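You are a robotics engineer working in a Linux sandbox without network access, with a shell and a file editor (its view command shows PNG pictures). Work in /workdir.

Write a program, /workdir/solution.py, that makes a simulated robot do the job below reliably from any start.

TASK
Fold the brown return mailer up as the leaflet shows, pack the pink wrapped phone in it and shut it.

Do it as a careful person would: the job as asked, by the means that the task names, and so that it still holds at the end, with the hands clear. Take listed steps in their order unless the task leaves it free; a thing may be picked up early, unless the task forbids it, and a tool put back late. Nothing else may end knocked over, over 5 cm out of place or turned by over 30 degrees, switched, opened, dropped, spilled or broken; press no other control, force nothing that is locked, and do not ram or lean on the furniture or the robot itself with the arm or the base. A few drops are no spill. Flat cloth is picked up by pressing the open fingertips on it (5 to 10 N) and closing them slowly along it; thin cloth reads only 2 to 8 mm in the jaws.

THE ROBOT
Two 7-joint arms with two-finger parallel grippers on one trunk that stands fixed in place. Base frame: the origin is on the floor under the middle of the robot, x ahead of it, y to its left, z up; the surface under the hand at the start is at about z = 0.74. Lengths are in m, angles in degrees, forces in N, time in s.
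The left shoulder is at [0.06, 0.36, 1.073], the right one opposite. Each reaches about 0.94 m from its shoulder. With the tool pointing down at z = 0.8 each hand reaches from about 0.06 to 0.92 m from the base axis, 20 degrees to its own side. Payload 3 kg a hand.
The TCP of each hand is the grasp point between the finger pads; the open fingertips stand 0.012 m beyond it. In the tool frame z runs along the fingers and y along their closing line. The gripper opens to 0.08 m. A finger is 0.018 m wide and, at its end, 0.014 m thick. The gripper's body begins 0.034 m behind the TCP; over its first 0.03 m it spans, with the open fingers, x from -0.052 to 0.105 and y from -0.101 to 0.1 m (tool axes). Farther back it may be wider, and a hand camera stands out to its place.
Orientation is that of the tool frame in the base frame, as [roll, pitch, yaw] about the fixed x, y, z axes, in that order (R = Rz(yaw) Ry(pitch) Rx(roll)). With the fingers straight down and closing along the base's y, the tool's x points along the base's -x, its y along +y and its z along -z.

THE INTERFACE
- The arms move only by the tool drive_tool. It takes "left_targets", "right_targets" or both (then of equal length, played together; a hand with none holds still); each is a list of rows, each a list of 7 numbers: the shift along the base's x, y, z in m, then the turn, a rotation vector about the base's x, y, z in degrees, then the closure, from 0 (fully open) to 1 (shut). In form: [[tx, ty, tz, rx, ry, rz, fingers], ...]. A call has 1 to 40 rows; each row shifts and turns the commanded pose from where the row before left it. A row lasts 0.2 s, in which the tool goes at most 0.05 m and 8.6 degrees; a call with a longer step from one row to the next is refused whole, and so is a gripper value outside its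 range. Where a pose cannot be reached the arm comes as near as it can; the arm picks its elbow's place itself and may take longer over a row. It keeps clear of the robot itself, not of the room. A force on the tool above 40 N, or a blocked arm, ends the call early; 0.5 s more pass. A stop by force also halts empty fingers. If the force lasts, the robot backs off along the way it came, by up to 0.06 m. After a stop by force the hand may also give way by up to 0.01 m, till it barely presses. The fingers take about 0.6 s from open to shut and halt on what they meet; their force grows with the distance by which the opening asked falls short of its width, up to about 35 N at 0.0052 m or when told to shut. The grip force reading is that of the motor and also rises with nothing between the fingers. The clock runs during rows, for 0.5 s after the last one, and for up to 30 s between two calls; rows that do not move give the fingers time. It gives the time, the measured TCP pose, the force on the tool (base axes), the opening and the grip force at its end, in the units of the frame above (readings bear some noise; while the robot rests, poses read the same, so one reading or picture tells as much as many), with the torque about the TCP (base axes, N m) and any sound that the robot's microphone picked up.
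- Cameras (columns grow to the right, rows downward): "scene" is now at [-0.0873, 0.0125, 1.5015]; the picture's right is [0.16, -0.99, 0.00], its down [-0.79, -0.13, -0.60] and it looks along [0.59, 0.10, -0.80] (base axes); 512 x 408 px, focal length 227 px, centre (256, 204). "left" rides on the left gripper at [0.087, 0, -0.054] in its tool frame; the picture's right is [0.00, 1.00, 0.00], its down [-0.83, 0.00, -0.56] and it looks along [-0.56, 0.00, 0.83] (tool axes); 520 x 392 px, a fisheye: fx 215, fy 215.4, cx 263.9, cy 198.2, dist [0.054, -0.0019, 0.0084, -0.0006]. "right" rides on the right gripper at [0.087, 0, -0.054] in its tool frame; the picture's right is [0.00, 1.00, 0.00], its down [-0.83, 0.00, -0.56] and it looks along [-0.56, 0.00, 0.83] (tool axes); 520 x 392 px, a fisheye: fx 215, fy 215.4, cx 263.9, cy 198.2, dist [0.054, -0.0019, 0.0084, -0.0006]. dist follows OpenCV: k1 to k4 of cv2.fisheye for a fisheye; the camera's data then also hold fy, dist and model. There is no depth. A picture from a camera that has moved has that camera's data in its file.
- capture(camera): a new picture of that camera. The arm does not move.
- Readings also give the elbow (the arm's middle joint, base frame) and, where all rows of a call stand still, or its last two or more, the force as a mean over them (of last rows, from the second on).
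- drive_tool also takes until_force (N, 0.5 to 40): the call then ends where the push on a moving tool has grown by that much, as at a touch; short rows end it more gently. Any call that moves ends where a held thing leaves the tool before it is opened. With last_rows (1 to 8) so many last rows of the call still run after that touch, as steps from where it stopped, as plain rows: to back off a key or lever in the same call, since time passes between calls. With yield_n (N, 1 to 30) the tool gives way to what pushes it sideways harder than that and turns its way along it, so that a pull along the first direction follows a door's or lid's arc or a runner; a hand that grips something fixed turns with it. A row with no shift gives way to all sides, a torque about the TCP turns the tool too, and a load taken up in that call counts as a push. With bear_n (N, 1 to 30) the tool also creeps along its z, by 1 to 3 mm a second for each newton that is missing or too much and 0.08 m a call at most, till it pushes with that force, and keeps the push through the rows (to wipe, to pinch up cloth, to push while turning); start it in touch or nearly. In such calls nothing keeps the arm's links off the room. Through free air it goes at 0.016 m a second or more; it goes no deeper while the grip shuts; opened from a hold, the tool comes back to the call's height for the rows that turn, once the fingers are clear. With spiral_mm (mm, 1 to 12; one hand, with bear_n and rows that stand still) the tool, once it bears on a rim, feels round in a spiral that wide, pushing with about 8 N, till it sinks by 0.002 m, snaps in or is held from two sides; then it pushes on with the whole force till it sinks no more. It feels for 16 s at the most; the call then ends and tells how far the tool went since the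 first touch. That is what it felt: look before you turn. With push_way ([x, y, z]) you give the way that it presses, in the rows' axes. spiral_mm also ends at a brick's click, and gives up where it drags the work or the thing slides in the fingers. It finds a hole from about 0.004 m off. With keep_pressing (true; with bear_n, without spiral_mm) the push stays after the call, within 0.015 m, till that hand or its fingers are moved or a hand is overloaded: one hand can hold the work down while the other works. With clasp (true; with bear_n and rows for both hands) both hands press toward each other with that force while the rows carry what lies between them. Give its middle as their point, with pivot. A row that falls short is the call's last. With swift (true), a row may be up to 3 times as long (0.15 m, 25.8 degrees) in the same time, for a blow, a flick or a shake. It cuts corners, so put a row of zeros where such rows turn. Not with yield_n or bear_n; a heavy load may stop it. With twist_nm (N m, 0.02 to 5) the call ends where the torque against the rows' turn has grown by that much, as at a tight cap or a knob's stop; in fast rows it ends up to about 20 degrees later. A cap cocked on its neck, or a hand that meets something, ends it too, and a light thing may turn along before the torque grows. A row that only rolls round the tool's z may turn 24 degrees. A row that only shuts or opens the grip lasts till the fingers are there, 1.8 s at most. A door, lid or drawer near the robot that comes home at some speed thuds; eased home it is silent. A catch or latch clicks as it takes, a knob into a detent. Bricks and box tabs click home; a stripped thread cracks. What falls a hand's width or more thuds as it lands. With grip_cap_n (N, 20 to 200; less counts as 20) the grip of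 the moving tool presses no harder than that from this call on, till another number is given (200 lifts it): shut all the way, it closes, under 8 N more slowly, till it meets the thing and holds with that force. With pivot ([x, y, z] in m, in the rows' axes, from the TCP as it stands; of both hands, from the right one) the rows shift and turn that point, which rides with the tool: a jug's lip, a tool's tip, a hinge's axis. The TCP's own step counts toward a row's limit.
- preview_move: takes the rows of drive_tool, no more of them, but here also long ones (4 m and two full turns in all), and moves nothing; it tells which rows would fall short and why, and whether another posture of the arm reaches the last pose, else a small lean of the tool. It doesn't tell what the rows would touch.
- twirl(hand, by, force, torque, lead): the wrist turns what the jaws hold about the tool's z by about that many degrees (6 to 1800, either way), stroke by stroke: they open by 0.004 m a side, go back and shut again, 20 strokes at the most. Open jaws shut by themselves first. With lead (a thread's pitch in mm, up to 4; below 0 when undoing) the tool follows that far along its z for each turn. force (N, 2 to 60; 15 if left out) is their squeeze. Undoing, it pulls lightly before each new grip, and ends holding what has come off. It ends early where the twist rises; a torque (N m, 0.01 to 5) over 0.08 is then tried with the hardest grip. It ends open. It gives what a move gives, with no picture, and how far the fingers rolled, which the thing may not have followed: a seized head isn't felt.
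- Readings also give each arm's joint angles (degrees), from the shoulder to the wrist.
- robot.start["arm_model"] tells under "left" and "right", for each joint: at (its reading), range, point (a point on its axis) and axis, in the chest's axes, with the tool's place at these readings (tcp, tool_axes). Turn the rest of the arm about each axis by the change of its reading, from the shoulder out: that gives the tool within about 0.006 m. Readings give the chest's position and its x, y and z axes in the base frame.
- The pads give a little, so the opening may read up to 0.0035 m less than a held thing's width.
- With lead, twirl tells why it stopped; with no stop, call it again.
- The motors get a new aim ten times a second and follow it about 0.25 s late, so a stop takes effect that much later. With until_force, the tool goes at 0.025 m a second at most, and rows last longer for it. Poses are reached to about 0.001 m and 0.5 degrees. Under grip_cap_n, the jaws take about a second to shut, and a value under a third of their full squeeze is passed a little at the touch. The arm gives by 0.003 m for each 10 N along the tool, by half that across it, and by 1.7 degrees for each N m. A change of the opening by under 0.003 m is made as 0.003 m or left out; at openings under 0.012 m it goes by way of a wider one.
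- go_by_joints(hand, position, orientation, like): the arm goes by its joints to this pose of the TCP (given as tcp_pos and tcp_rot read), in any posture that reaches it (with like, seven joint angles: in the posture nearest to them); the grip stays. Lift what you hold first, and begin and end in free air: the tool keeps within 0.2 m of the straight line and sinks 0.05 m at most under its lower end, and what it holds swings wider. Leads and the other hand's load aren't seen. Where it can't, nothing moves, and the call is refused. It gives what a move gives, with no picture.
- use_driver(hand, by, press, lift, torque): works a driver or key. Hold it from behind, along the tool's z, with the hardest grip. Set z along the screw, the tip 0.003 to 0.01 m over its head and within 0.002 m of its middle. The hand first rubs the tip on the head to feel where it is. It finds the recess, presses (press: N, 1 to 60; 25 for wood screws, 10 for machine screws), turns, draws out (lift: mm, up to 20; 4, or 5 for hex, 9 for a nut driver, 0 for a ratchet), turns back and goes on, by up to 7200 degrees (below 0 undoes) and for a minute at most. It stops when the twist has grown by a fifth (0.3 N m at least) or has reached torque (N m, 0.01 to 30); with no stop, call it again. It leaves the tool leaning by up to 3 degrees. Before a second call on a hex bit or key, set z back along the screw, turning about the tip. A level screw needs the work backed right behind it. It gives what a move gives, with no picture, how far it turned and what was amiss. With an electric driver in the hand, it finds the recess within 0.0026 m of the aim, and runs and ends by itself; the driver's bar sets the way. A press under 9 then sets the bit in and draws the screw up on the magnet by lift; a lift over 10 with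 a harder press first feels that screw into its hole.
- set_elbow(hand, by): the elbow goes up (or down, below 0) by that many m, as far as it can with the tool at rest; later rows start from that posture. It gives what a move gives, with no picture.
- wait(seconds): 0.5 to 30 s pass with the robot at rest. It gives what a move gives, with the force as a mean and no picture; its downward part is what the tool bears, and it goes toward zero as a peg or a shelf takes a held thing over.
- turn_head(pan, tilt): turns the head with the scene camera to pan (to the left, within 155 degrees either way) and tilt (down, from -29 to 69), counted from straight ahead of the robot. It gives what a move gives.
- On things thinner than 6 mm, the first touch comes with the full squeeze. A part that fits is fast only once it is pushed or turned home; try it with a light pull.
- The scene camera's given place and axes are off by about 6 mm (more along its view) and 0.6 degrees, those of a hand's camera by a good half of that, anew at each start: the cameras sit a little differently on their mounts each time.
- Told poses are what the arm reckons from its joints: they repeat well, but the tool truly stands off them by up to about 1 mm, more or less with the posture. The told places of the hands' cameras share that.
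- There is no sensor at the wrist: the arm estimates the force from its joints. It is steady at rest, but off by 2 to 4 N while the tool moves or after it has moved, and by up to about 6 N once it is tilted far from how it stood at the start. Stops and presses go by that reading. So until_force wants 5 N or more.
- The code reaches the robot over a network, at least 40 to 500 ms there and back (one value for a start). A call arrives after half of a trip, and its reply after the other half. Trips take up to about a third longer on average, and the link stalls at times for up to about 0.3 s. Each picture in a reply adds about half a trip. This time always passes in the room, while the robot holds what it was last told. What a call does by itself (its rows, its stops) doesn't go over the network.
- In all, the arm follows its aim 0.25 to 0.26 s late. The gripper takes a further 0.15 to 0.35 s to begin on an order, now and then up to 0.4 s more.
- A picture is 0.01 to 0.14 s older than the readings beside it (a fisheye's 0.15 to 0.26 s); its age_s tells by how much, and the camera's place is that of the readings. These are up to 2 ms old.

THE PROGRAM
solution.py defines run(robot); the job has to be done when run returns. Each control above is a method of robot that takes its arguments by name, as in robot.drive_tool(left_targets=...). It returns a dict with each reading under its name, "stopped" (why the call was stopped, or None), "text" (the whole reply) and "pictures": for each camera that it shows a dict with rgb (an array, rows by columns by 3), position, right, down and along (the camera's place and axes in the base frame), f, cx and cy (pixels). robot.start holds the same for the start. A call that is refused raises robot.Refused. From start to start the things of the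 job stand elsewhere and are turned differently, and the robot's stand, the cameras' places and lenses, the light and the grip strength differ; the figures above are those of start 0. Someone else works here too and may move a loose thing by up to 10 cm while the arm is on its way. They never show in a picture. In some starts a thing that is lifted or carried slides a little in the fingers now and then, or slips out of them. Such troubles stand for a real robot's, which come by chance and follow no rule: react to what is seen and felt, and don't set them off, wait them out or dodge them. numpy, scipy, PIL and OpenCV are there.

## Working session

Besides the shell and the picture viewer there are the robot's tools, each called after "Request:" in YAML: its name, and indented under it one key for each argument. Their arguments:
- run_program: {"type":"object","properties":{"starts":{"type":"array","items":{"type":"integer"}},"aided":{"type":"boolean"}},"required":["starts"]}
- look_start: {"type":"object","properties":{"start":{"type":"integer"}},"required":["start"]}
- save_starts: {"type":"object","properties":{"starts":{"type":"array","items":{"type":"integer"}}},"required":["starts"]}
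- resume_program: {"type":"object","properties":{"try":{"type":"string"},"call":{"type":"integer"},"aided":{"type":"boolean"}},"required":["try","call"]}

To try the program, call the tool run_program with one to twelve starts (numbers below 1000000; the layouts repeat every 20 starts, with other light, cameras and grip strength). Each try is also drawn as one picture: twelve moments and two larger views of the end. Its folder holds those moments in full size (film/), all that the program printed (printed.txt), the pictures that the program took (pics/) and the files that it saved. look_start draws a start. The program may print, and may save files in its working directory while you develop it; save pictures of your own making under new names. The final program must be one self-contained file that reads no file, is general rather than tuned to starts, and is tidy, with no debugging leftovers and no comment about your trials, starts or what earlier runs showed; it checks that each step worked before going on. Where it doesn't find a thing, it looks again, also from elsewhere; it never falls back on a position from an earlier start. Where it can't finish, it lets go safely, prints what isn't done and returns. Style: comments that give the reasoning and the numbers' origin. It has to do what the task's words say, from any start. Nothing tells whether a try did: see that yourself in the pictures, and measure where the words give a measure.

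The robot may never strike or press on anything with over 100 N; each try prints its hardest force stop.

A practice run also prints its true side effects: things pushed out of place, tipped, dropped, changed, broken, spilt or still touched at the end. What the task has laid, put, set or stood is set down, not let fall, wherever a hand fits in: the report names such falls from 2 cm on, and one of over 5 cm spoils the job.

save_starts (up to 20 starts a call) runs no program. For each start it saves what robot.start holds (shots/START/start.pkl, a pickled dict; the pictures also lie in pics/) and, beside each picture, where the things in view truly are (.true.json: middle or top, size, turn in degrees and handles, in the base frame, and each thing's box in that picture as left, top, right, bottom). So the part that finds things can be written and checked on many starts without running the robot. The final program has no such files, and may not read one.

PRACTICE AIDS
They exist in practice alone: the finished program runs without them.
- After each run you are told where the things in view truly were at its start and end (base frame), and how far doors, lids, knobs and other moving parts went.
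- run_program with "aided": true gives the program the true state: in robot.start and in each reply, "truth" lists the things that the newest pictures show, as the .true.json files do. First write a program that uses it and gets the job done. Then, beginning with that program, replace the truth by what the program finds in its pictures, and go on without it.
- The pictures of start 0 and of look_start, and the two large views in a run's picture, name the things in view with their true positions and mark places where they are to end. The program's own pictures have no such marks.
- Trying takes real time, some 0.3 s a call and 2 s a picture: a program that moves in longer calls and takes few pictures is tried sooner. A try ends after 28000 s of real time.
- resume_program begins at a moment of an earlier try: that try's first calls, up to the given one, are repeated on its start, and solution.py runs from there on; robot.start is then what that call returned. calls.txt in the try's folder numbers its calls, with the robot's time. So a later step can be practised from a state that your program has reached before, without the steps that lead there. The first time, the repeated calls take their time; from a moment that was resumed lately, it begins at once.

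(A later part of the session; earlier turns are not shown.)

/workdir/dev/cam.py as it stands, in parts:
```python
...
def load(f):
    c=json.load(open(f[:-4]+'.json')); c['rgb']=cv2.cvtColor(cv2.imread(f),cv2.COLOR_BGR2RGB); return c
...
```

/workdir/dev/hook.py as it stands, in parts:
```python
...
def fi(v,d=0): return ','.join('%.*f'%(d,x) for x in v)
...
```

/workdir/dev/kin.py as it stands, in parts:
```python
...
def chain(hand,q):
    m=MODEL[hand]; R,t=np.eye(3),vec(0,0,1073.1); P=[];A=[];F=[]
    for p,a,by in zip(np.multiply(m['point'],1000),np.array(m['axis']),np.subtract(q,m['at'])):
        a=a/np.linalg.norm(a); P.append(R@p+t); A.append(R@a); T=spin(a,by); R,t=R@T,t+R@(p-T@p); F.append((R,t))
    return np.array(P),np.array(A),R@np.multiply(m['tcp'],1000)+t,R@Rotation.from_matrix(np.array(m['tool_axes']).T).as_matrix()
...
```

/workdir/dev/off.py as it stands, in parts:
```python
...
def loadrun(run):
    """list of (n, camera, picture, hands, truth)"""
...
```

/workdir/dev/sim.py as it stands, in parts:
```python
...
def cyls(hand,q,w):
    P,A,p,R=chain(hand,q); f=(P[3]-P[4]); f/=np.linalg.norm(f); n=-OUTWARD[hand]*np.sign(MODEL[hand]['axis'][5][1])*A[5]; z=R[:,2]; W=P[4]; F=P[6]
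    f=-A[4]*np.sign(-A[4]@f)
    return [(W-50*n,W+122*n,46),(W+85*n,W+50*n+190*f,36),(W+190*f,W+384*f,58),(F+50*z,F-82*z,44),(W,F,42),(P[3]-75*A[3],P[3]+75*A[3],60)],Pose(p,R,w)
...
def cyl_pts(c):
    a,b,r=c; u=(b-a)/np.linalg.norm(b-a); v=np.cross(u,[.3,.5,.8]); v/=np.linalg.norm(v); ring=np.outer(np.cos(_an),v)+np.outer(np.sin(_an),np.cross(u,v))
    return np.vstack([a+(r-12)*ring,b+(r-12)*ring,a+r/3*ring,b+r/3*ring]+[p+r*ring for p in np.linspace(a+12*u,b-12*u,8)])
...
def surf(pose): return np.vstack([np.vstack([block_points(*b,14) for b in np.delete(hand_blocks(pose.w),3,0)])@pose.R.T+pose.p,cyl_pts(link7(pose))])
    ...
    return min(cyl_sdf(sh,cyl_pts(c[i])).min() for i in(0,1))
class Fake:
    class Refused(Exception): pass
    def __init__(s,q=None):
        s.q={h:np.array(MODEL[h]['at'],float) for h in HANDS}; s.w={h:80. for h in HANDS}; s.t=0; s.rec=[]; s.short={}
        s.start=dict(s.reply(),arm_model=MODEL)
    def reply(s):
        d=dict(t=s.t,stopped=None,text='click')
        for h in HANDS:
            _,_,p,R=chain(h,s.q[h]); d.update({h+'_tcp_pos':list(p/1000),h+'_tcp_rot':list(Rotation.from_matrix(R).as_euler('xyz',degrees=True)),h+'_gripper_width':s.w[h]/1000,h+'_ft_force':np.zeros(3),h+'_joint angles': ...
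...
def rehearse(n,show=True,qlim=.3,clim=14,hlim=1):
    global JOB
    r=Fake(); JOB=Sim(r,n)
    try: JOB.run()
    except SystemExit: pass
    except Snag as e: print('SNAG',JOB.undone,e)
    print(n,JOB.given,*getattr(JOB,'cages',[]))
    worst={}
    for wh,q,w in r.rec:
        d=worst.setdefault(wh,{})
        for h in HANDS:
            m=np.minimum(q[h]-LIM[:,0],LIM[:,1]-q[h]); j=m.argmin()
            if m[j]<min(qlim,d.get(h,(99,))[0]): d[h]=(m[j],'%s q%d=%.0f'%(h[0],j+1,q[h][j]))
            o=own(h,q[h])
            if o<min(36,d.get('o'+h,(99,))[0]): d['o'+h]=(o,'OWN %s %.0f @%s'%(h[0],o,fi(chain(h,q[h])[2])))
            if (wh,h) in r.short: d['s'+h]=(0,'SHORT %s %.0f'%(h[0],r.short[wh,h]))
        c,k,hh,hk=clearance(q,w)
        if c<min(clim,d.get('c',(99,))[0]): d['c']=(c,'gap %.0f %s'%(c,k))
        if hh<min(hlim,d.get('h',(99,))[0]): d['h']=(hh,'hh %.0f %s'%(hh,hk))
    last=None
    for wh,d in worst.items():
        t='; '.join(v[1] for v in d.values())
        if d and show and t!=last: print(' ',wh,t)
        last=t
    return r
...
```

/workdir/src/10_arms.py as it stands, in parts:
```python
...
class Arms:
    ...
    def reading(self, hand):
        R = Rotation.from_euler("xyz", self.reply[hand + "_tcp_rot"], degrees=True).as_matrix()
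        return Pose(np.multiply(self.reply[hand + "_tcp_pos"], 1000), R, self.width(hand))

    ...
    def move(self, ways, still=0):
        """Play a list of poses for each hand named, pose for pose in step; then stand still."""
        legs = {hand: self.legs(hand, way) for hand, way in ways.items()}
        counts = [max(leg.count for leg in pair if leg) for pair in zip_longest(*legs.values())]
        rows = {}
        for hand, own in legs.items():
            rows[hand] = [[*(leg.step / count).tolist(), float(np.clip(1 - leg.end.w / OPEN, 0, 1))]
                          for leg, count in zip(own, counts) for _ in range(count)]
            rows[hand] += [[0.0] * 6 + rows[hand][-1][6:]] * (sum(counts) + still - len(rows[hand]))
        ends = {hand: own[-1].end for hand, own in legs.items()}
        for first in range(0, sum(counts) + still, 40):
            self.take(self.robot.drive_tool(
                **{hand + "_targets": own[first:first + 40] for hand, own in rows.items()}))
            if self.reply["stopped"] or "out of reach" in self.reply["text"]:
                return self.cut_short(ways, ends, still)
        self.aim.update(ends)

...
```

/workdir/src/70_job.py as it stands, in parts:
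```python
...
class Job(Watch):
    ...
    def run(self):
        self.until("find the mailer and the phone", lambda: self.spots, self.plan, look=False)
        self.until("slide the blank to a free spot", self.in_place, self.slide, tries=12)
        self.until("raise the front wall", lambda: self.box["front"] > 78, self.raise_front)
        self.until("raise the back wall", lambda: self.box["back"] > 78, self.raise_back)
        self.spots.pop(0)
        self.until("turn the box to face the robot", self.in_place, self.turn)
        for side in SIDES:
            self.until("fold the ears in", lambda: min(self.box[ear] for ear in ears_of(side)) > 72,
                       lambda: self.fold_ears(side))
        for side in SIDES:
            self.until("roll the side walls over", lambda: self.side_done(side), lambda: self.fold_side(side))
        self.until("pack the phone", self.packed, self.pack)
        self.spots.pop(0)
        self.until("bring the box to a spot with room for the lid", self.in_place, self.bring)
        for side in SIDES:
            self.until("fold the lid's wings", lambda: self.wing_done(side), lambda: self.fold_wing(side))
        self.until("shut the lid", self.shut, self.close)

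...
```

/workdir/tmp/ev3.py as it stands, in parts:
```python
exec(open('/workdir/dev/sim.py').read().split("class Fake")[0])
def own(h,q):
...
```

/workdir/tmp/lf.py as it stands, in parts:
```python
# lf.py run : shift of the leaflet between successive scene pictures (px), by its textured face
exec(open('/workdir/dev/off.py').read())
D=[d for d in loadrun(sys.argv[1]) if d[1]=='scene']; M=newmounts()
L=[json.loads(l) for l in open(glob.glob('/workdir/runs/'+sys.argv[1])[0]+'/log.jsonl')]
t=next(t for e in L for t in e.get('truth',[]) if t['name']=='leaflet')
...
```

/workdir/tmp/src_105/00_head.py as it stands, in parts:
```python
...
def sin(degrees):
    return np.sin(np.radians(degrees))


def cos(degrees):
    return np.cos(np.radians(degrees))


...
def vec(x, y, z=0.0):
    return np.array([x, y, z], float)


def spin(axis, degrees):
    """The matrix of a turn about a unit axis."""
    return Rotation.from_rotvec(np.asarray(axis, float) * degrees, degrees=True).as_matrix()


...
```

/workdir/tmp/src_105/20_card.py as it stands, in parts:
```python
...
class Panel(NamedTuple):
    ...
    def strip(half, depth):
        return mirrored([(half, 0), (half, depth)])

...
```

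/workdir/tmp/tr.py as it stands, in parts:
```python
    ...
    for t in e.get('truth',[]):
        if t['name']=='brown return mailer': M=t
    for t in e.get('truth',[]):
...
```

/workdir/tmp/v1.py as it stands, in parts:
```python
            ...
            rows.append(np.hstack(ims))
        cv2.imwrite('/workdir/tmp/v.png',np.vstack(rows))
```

```bash
cd /workdir; export OMP_NUM_THREADS=1; cat > tmp/lf2.py <<'E'
exec(open('/workdir/dev/off.py').read())
D=[d for d in loadrun(sys.argv[1]) if d[1]=='scene']; print([d[0] for d in D])
ims=[]
for n,c,p,h,T in [d for d in D if d[0] in eval(sys.argv[2])]:
    im=cv2.resize(p['rgb'][50:230,130:370,::-1],None,fx=1.6,fy=1.6,interpolation=cv2.INTER_CUBIC); cv2.putText(im,str(n),(5,20),0,.7,(0,0,255),2); cv2.line(im,(120,0),(120,40),(0,0,255)); ims.append(im)
ims+=[0*ims[0]]*(-len(ims)%4)
cv2.imwrite('/workdir/tmp/v.png',np.vstack([np.hstack(ims[i:i+4]) for i in range(0,len(ims),4)]))
E
python3 tmp/lf2.py 106_start14 "range(0,160)"
```

```text
[4, 11, 30, 50, 61, 73, 81, 89, 102, 113, 121, 134, 143, 152, 161, 176, 189, 206, 216, 229, 244, 265, 278, 295, 305, 319, 324, 366, 376, 415, 422, 445, 450, 474, 483, 499, 512, 529, 542, 559, 573, 592]
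```

View /workdir/tmp/v.png

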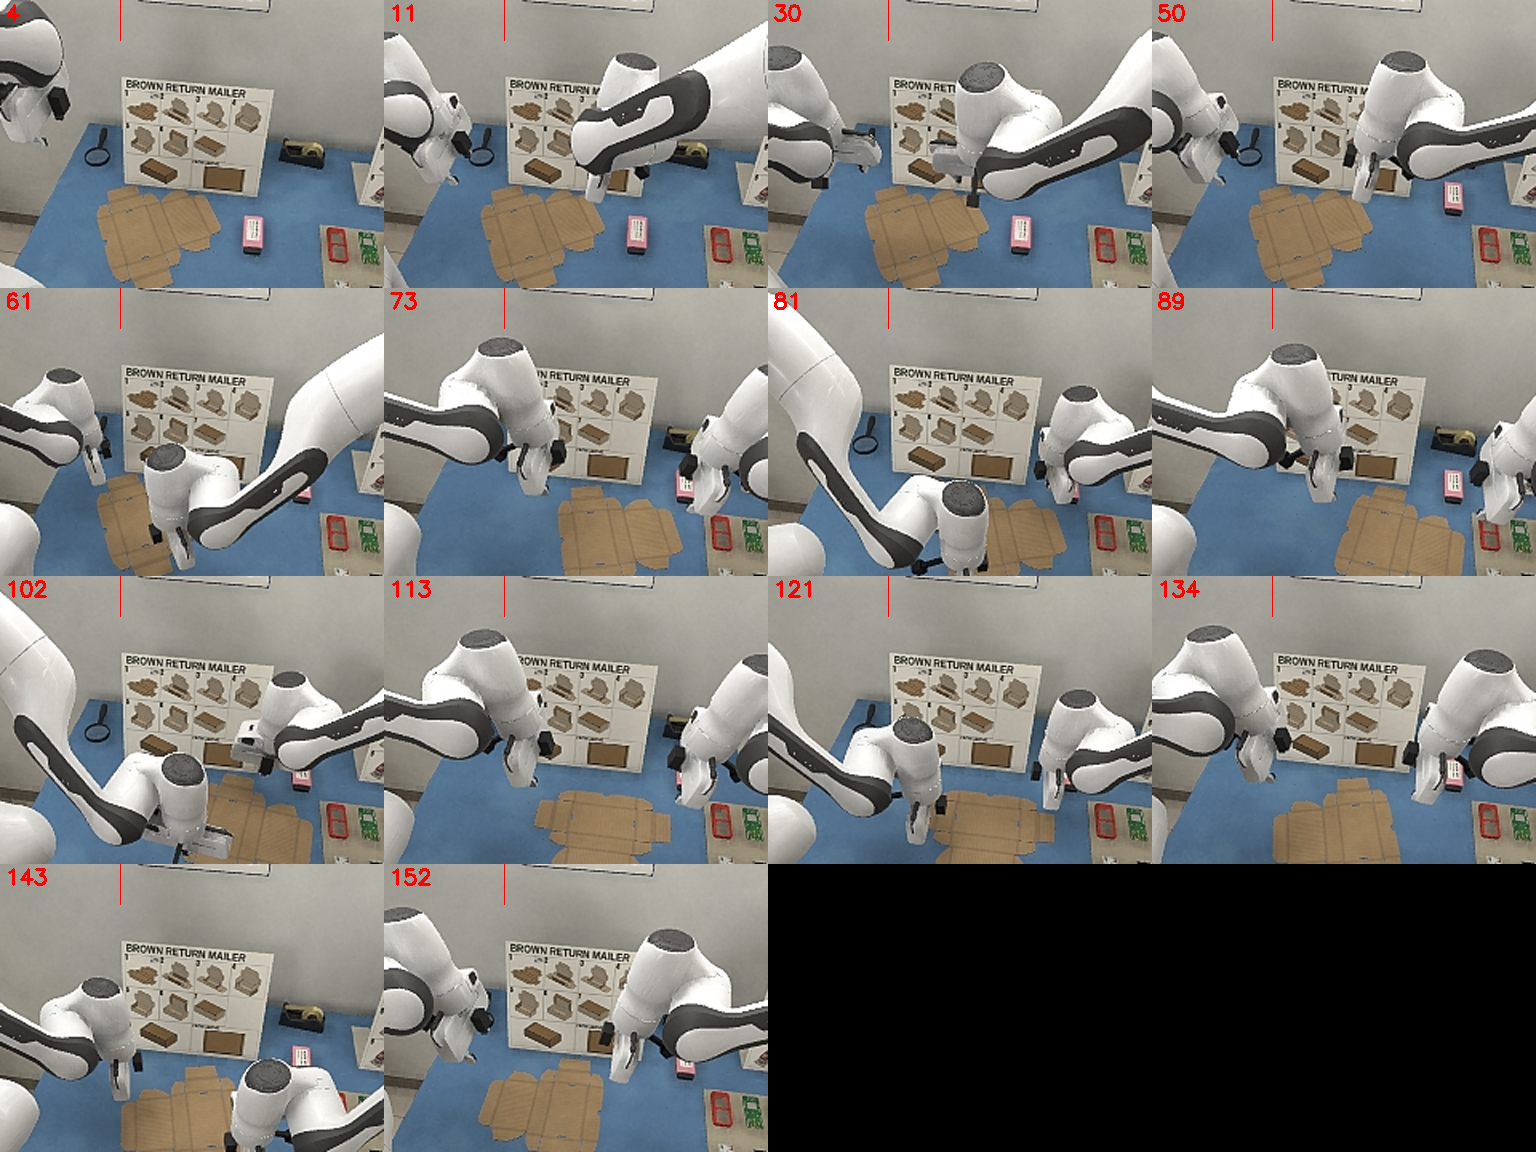

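```bash
cd /workdir; export OMP_NUM_THREADS=1; python3 tmp/lf2.py 106_start14 "(176,206,216,229,244,265,278,295,305,319,366,415)" >/dev/null
```

```text
(no output)
```

View /workdir/tmp/v.png

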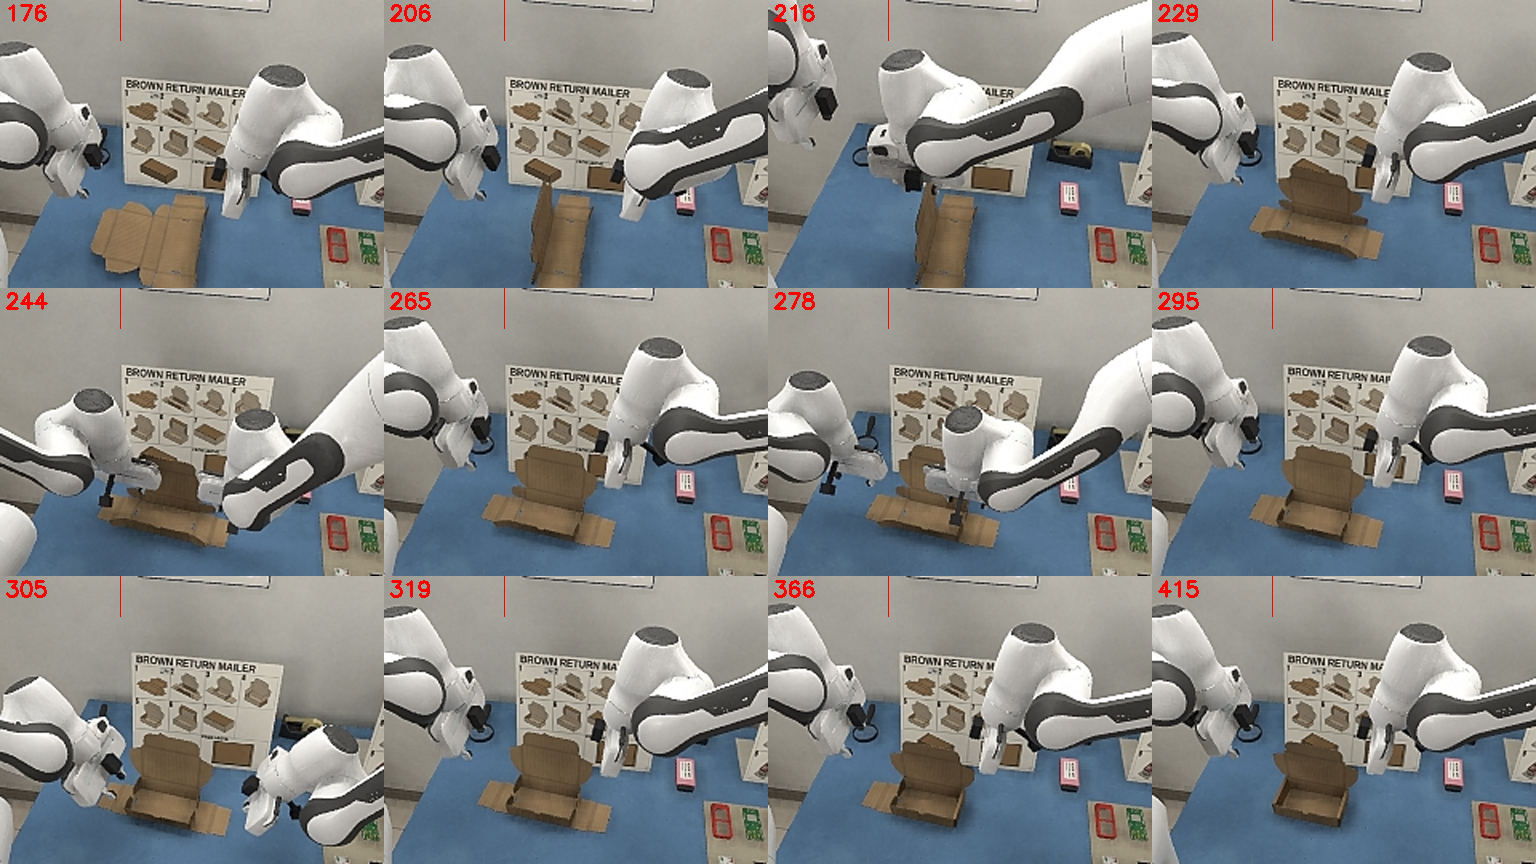

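```bash
cd /workdir; export OMP_NUM_THREADS=1; python3 - <<'E'
import json,glob,numpy as np
for s in range(20):
    f=glob.glob('/workdir/shots/%d/*scene*.true.json'%s)+glob.glob('/workdir/shots/%d/pics/*scene*.true.json'%s)
    T=json.load(open(f[0])); T=T if isinstance(T,list) else T.get('things',T)
    print(s,[(t['name'][:12],[round(1000*x) for x in t['centre'][:2]],t['yaw'],[round(1000*x) for x in t['size']]) for t in T if 'size' in t and t['size'][2]>.045 and 'mailer' not in t['name']])
E
python3 tmp/lg.py 106_start14 278 292 -b | grep -v go_b | cut -c1-150
```

```text
281 driv 497 l:455,374,126 F-0,-0,2 w80 r:437,70,16 F0,-3,15 w76  Lfear=-12 | 440,170,-97
282 driv 501 l:376,362,120 F3,-1,0 w0 r:437,70,16 F0,-3,14 w76  | 440,170,-97
283 driv 506 l:435,334,30 F2,0,0 w0 r:437,70,16 F0,-2,15 w76  Lfear=64 Lbear=-13 fwall=84 | 441,170,-97
284 driv 511 l:490,327,30 F2,-2,0 w0 r:437,70,16 F1,-2,14 w76  Lbear=67 bwall=80 | 440,170,-97
285 driv 515 l:456,372,126 F-1,-1,-0 w80 r:437,70,16 F-0,-3,16 w76  | 440,170,-97
286 driv 517 l:437,350,66 F1,0,1 w80 r:437,70,16 F-0,-4,16 w76  | 440,170,-97
287 driv 520 l:418,286,26 F2,-1,-0 w80 r:437,70,16 F-2,-2,15 w76  Lfear=166 fwall=79 | 440,171,-97
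288 driv 522 l:441,349,26 F1,-1,1 w80  Lfear=87 | 440,171,-97
289 driv 525 l:489,277,37 F-1,-2,0 w80  Lbear=164 bwall=75 | 440,171,-97
290 driv 527 l:481,344,37 F-0,-1,1 w80 r:437,70,16 F-1,-2,14 w76  Lbear=85 | 440,171,-97
291 driv 529 l:465,376,137 F0,-1,1 w80 r:400,14,140 F0,2,0 w76  | 440,170,-97
292 driv 531 l:465,376,222 F1,1,1 w80 r:399,13,221 F1,2,-1 w76  | 440,170,-97Traceback (most recent call last):
  File "<stdin>", line 5, in <module>
IndexError: list index out of range
```

```bash
cd /workdir; export OMP_NUM_THREADS=1; ls shots | head -30 | tr '\n' ' '; ls shots/0 shots/0/* | head -20; sed -n 1,6p tmp/ph.py
```

```text
0 1 10 11 12 13 14 15 16 17 18 19 2 3 4 5 6 7 8 9 shots/0/start.pkl

shots/0:
pics
start.pkl

shots/0/pics:
000_left.json
000_left.png
000_left.true.json
000_right.json
000_right.png
000_right.true.json
000_scene.json
000_scene.png
000_scene.true.json
import json,glob,numpy as np
for s in range(20):
    f=glob.glob('/workdir/shots/%d/*scene*.true.json'%s)+glob.glob('/workdir/shots/%d/pics/*scene*.true.json'%s)
    T=json.load(open(f[0])); T=T if isinstance(T,list) else T.get('things',T)
    for t in T:
        if 'phone' in t['name']:
```

```bash
cd /workdir; export OMP_NUM_THREADS=1; python3 - <<'E'
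import json,glob,numpy as np
for s in range(20):
    T=json.load(open('/workdir/shots/%d/pics/000_scene.true.json'%s)); T=T if isinstance(T,list) else T.get('things',T)
    print(s,[(t['name'][:12],[round(1000*x) for x in t['centre'][:2]],t['yaw'],[round(1000*x) for x in t['size']]) for t in T if len(t.get('size',[]))>2 and t['size'][2]>.06 and 'mailer' not in t['name']])
E
```

```text
0 []
1 []
2 [('leaflet', [726, 158], -99.0, [420, 193, 265]), ('tape dispens', [810, -230], -98.0, [150, 58, 72])]
3 []
4 []
5 []
6 [('leaflet', [776, 212], -90.0, [420, 193, 265]), ('tape dispens', [810, -180], -98.0, [150, 58, 72])]
7 [('leaflet', [765, 195], -97.0, [420, 193, 265])]
8 []
9 [('leaflet', [801, 121], -92.0, [420, 193, 265])]
10 [('leaflet', [733, 88], -88.0, [420, 193, 265])]
11 []
12 []
13 []
14 [('leaflet', [706, 124], -89.0, [420, 193, 265])]
15 []
16 []
17 []
18 []
19 [('tape dispens', [810, -230], -98.0, [150, 58, 72]), ('leaflet', [736, 170], -98.0, [420, 193, 265])]
```

```bash
cd /workdir; export OMP_NUM_THREADS=1; python3 - <<'E'
s=open('dev/sim.py').read()
s=s.replace("class Fake:","""LEAF={2:(726,158,-99),6:(776,212,-90),7:(765,195,-97),9:(801,121,-92),10:(733,88,-88),14:(706,124,-89),19:(736,170,-98),5:(773,61,-76),18:(875,358,-43)}
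def leaf(n,h,q,w):
    if n not in LEAF: return 99
    c,p=cyls(h,q,w); x,y,yaw=LEAF[n]
    if np.hypot(p.p[0]-x,p.p[1]-y)>480: return 99
    l=(np.vstack([surf(p)]+[cyl_pts(k) for k in c])-vec(x,y,740))@spin(Z,yaw)
    D=np.column_stack([np.abs(l[:,0])-210,np.maximum(np.abs(l[:,1])*cos(20)+(l[:,2]-265)*sin(20),l[:,2]-265)])
    return (np.linalg.norm(np.maximum(D,0),axis=1)+np.minimum(D.max(1),0)).min()
class Fake:""")
s=s.replace("            if (wh,h) in r.short:","""            o=leaf(n,h,q[h],w[h])
            if o<min(14,d.get('f'+h,(99,))[0]): d['f'+h]=(o,'LEAF %s %.0f @%s'%(h[0],o,fi(chain(h,q[h])[2]-vec(0,0,740))))
            if (wh,h) in r.short:""")
open('dev/sim.py','w').write(s)
E
(python3 dev/sim.py "[14,2,10,5]" > tmp/s1.txt 2>&1 &  python3 dev/sim.py "[19,7,6,18]" > tmp/s2.txt 2>&1; wait); cat tmp/s1.txt tmp/s2.txt | cut -c1-130
```

```text
14 ['400,110,0', '445,180,-97', '370,80,-90'] 3:23/73>411,11,-158 park 630,-262,180 3:23/73>411,11,-158 1:15/52>430,5,-218 0:10/39
  hover:2<slide:10 SHORT l 4; LEAF r -1 @579,-147,84
  slide:11 LEAF r -11 @574,-145,14
  carry:11<slide:12 LEAF l -3 @527,124,14; LEAF r -11 @574,-145,14
  slide:13 LEAF l -4 @528,127,14
  fold_ears:20 LEAF r 11 @516,7,30; LEAF l -19 @548,307,30
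  straighten_back:7<fold_side:26 LEAF r -3 @587,100,174
  t958 120
2 ['410,110,0', '455,140,-90', '360,70,-90'] 1:15/26>412,232,-15 park 576,-181,180 1:15/26>412,232,-15 3:15/13>410,110,0
  look_out:5 OWN l 33 @375,459,836
  slide:11 LEAF r 4 @516,-23,14
  carry:11<slide:12 LEAF r -5 @542,135,14
  slide:13 LEAF r -6 @544,132,14
  fold_ears:20 LEAF r -17 @538,2,30
  hover:2<fold_side:8 OWN l 35 @392,232,888
  straighten_back:7<fold_side:26 LEAF r -20 @605,78,174
  t837 96
10 ['430,110,0', '465,150,-97', '400,90,-90'] 3:11/9>430,110,0 park 576,-216,270 3:11/9>430,110,0
  hover:2<slide:10 SHORT r 4
  fold_ears:20 LEAF l -15 @568,277,30
  straighten_back:7<fold_side:26 LEAF r 4 @607,70,174
  t834 105
5 ['450,110,0', '475,90,-90', '430,90,-90'] 0:22/32>413,5,-8 park 588,-233,180 0:22/32>413,5,-8 3:14/12>450,110,0
  fold_ears:20 LEAF l -5 @561,228,30
  straighten_back:9<fold_side:26 SHORT r 5
  t888 116
19 ['420,110,0', '455,140,-90', '370,80,-90'] 0:22/32>398,-10,-8 park 606,-244,300 0:22/32>398,-10,-8 3:14/12>420,110,0
  fold_ears:20 LEAF r -6 @538,2,30
  hover:2<fold_side:8 OWN l 35 @392,232,888
  straighten_back:7<fold_side:26 LEAF r -10 @605,78,174
  t863 103
7 ['450,110,0', '465,140,-90', '410,90,-90'] 1:7/13>401,129,-22 park 628,-180,270 1:7/13>401,129,-22 3:10/8>450,110,0
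  hover:2<slide:10 LEAF r 3 @581,17,84
  slide:11 LEAF r -17 @579,22,14
  straighten_back:7<fold_side:26 LEAF r 7 @615,78,174
  t850 106
6 ['450,110,0', '465,150,-90', '430,90,-90'] 0:21/28>443,20,-8 park 627,-190,210 0:21/28>443,20,-8 3:11/9>450,110,0
  t884 115
18 ['520,180,0', '465,260,-90', '460,140,-90'] 3:15/44>532,78,255 1:33/31>520,180,360
  fold_ears:20 LEAF l 8 @560,423,30
  t881 113
```

```bash
cd /workdir; export OMP_NUM_THREADS=1; cat > tmp/pr.py <<'E'
# pr.py run... : the prising calls
import sys,json,glob,numpy as np
from scipy.spatial.transform import Rotation
for run in sorted(sum((glob.glob('/workdir/runs/'+a) for a in sys.argv[1:]),[])):
    M=None; T={}; L=[json.loads(l) for l in open(run+'/log.jsonl')]; left=0
    for e in L:
        for t in e.get('truth',[]):
            T[t['name'].replace('brown return mailer','').strip()]=t
        if e['call']!='drive_tool' or '' not in T: continue
        M=T['']; R=Rotation.from_euler('z',M['yaw'],degrees=True).as_matrix(); o=np.r_[1000*np.array(M['centre'][:2]),740]
        P={h:R.T@(1000*np.array(e[h+'_tcp_pos'])-o) for h in('left','right')}
        if left==0 and abs(P['left'][1]-90)<20 and P['left'][2]<20 and P['right'][2]<20 and P['right'][1]<-60 and abs(P['right'][0]-25)<9: left=4; print('\n'+run[-12:],e['n'],'R',np.round(P['right'],1),'Lz %.1f F%.0f'%(P['left'][2],e['left_ft_force'][2]),'Rz F%.0f'%e['right_ft_force'][2],end=' '); o0=o
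        elif left: left-=1; print('| z%.0f dy%.0f bw%.0f fw%.0f'%(1000*M['centre'][2]-741.4,(o-o0)[1],T['back wall']['now'],T['front wall']['now']),end=' ')
print()
E
python3 tmp/pr.py "10[2356]_*"
```

```text
/102_start10 213 R [ 24.7 -78.9  15.5] Lz 17.2 F19 Rz F0 | z12 dy2 bw12 fw1 | z12 dy2 bw12 fw1 | z3 dy2 bw12 fw10 | z-0 dy2 bw12 fw142 
/102_start15 90 R [ 24.7 -78.9  14.3] Lz 17.7 F18 Rz F1 | z11 dy1 bw12 fw1 | z11 dy1 bw12 fw1 | z3 dy2 bw12 fw11 | z-0 dy2 bw12 fw141 
/102_start18 220 R [ 24.8 -79.2  15.4] Lz 17.3 F17 Rz F0 | z12 dy2 bw12 fw1 | z12 dy2 bw12 fw1 | z4 dy1 bw12 fw10 | z11 dy18 bw13 fw45 
s/102_start2 94 R [ 25.4 -80.   15.2] Lz 17.6 F23 Rz F1 | z11 dy2 bw12 fw1 | z11 dy2 bw12 fw1 | z3 dy3 bw12 fw10 | z-0 dy3 bw12 fw141 
/103_start18 206 R [ 25.4 -79.2  15.5] Lz 17.5 F18 Rz F0 | z12 dy2 bw12 fw1 | z11 dy2 bw12 fw1 | z5 dy3 bw12 fw12 | z13 dy17 bw14 fw46 
s/103_start2 90 R [ 26.2 -79.8  15.1] Lz 17.5 F20 Rz F1 | z11 dy2 bw12 fw1 | z11 dy2 bw12 fw1 | z5 dy2 bw12 fw12 | z-0 dy3 bw12 fw143 
/105_start19 135 R [ 24.7 -79.5  14.8] Lz 17.5 F19 Rz F1 | z11 dy2 bw12 fw1 | z11 dy2 bw12 fw1 | z-0 dy3 bw12 fw26 | z-0 dy3 bw12 fw37 
s/105_start9 120 R [ 23.6 -79.   15.3] Lz 17.3 F21 Rz F1 | z12 dy2 bw12 fw1 | z11 dy2 bw12 fw1 | z-0 dy5 bw12 fw22 | z-0 dy5 bw12 fw36 
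/106_start14 164 R [ 25.1 -79.4  15.5] Lz 17.8 F24 Rz F0 | z11 dy2 bw12 fw1 | z11 dy1 bw12 fw1 | z-0 dy4 bw12 fw25 | z-0 dy4 bw12 fw37 
/106_start18 129 R [ 24.8 -78.3  15.6] Lz 17.6 F18 Rz F-0 | z12 dy3 bw12 fw1 | z12 dy3 bw12 fw1 | z-0 dy4 bw12 fw23 | z-0 dy4 bw12 fw37 
/106_start23 95 R [ 23.9 -80.2  14.6] Lz 17.7 F21 Rz F-0 | z2 dy0 bw2 fw0 | z1 dy0 bw0 fw-0 | z-0 dy0 bw2 fw0 | z-0 dy0 bw2 fw0 
/106_start23 120 R [ 24.5 -79.5  14.7] Lz 17.7 F19 Rz F1 | z13 dy2 bw14 fw1 | z12 dy2 bw12 fw1 | z-0 dy3 bw12 fw25 | z-0 dy4 bw12 fw37 
/106_start25 105 R [ 25.  -80.1  14.9] Lz 17.5 F21 Rz F2 | z6 dy0 bw6 fw0 | z6 dy1 bw6 fw-0 | z-0 dy8 bw7 fw13 | z-0 dy8 bw7 fw0 
/106_start25 130 R [ 24.  -80.   14.7] Lz 17.4 F19 Rz F2 | z12 dy2 bw13 fw3 | z11 dy2 bw12 fw3 | z-0 dy4 bw12 fw23 | z-0 dy4 bw12 fw37 
/106_start27 95 R [ 25.1 -79.3  14.7] Lz 17.5 F20 Rz F2 | z11 dy2 bw12 fw1 | z11 dy2 bw12 fw1 | z-0 dy3 bw12 fw26 | z-0 dy3 bw12 fw38 
/106_start39 101 R [ 25.3 -80.8  15.7] Lz 17.4 F19 Rz F2 | z11 dy1 bw12 fw1 | z11 dy1 bw12 fw1 | z-0 dy2 bw12 fw24 | z-0 dy2 bw12 fw37 
```

```bash
cd /workdir; ls; wc -l src/*.py; cat mk.sh; cat rs.sh; cat tmp/ed.py
```

```text
__pycache__
dev
mk.sh
pics
rs.sh
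runs
shots
solution.py
src
start0
tmp
    64 src/00_head.py
   238 src/10_arms.py
   158 src/20_card.py
   320 src/30_sight.py
   211 src/40_poses.py
   261 src/50_table.py
   246 src/60_watch.py
   517 src/70_job.py
     9 src/90_run.py
  2024 total
#!/bin/bash
# usage: mk.sh [devfile...]  : builds solution.py from src/ (+ dev hooks)
cd /workdir
if [ $# -eq 0 ]; then cat src/*.py > solution.py; else cat src/*.py dev/hook.py "$@" > solution.py; fi
python3 -m py_compile solution.py && echo built $(wc -l < solution.py)
#!/bin/bash
# usage: rs.sh run call "flags" [extra dev files] : builds a solution that resumes from runs/run/snap_call.pkl
cd /workdir
python3 - "$1" "$2" "$3" <<'P'
import sys,glob,zlib,base64
f=glob.glob('runs/%s*/snap_%s.pkl'%(sys.argv[1],sys.argv[2]))[0]
open('dev/c1.py','w').write('RESUME=(%s,"%s")\n%s\n'%(sys.argv[2],base64.b64encode(zlib.compress(open(f,'rb').read())).decode(),sys.argv[3]))
print(f)
P
shift 3
./mk.sh dev/job.py dev/c1.py "$@"
def sub(f,a,b,n=1):
    import glob
    f=glob.glob('/workdir/src/%s*'%f)[0] if not '/' in f else f
    s=open(f).read(); assert s.count(a)>=1,(f,a)
    if n==1: assert s.count(a)==1,(f,a,s.count(a))
    open(f,'w').write(s.replace(a,b))
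```

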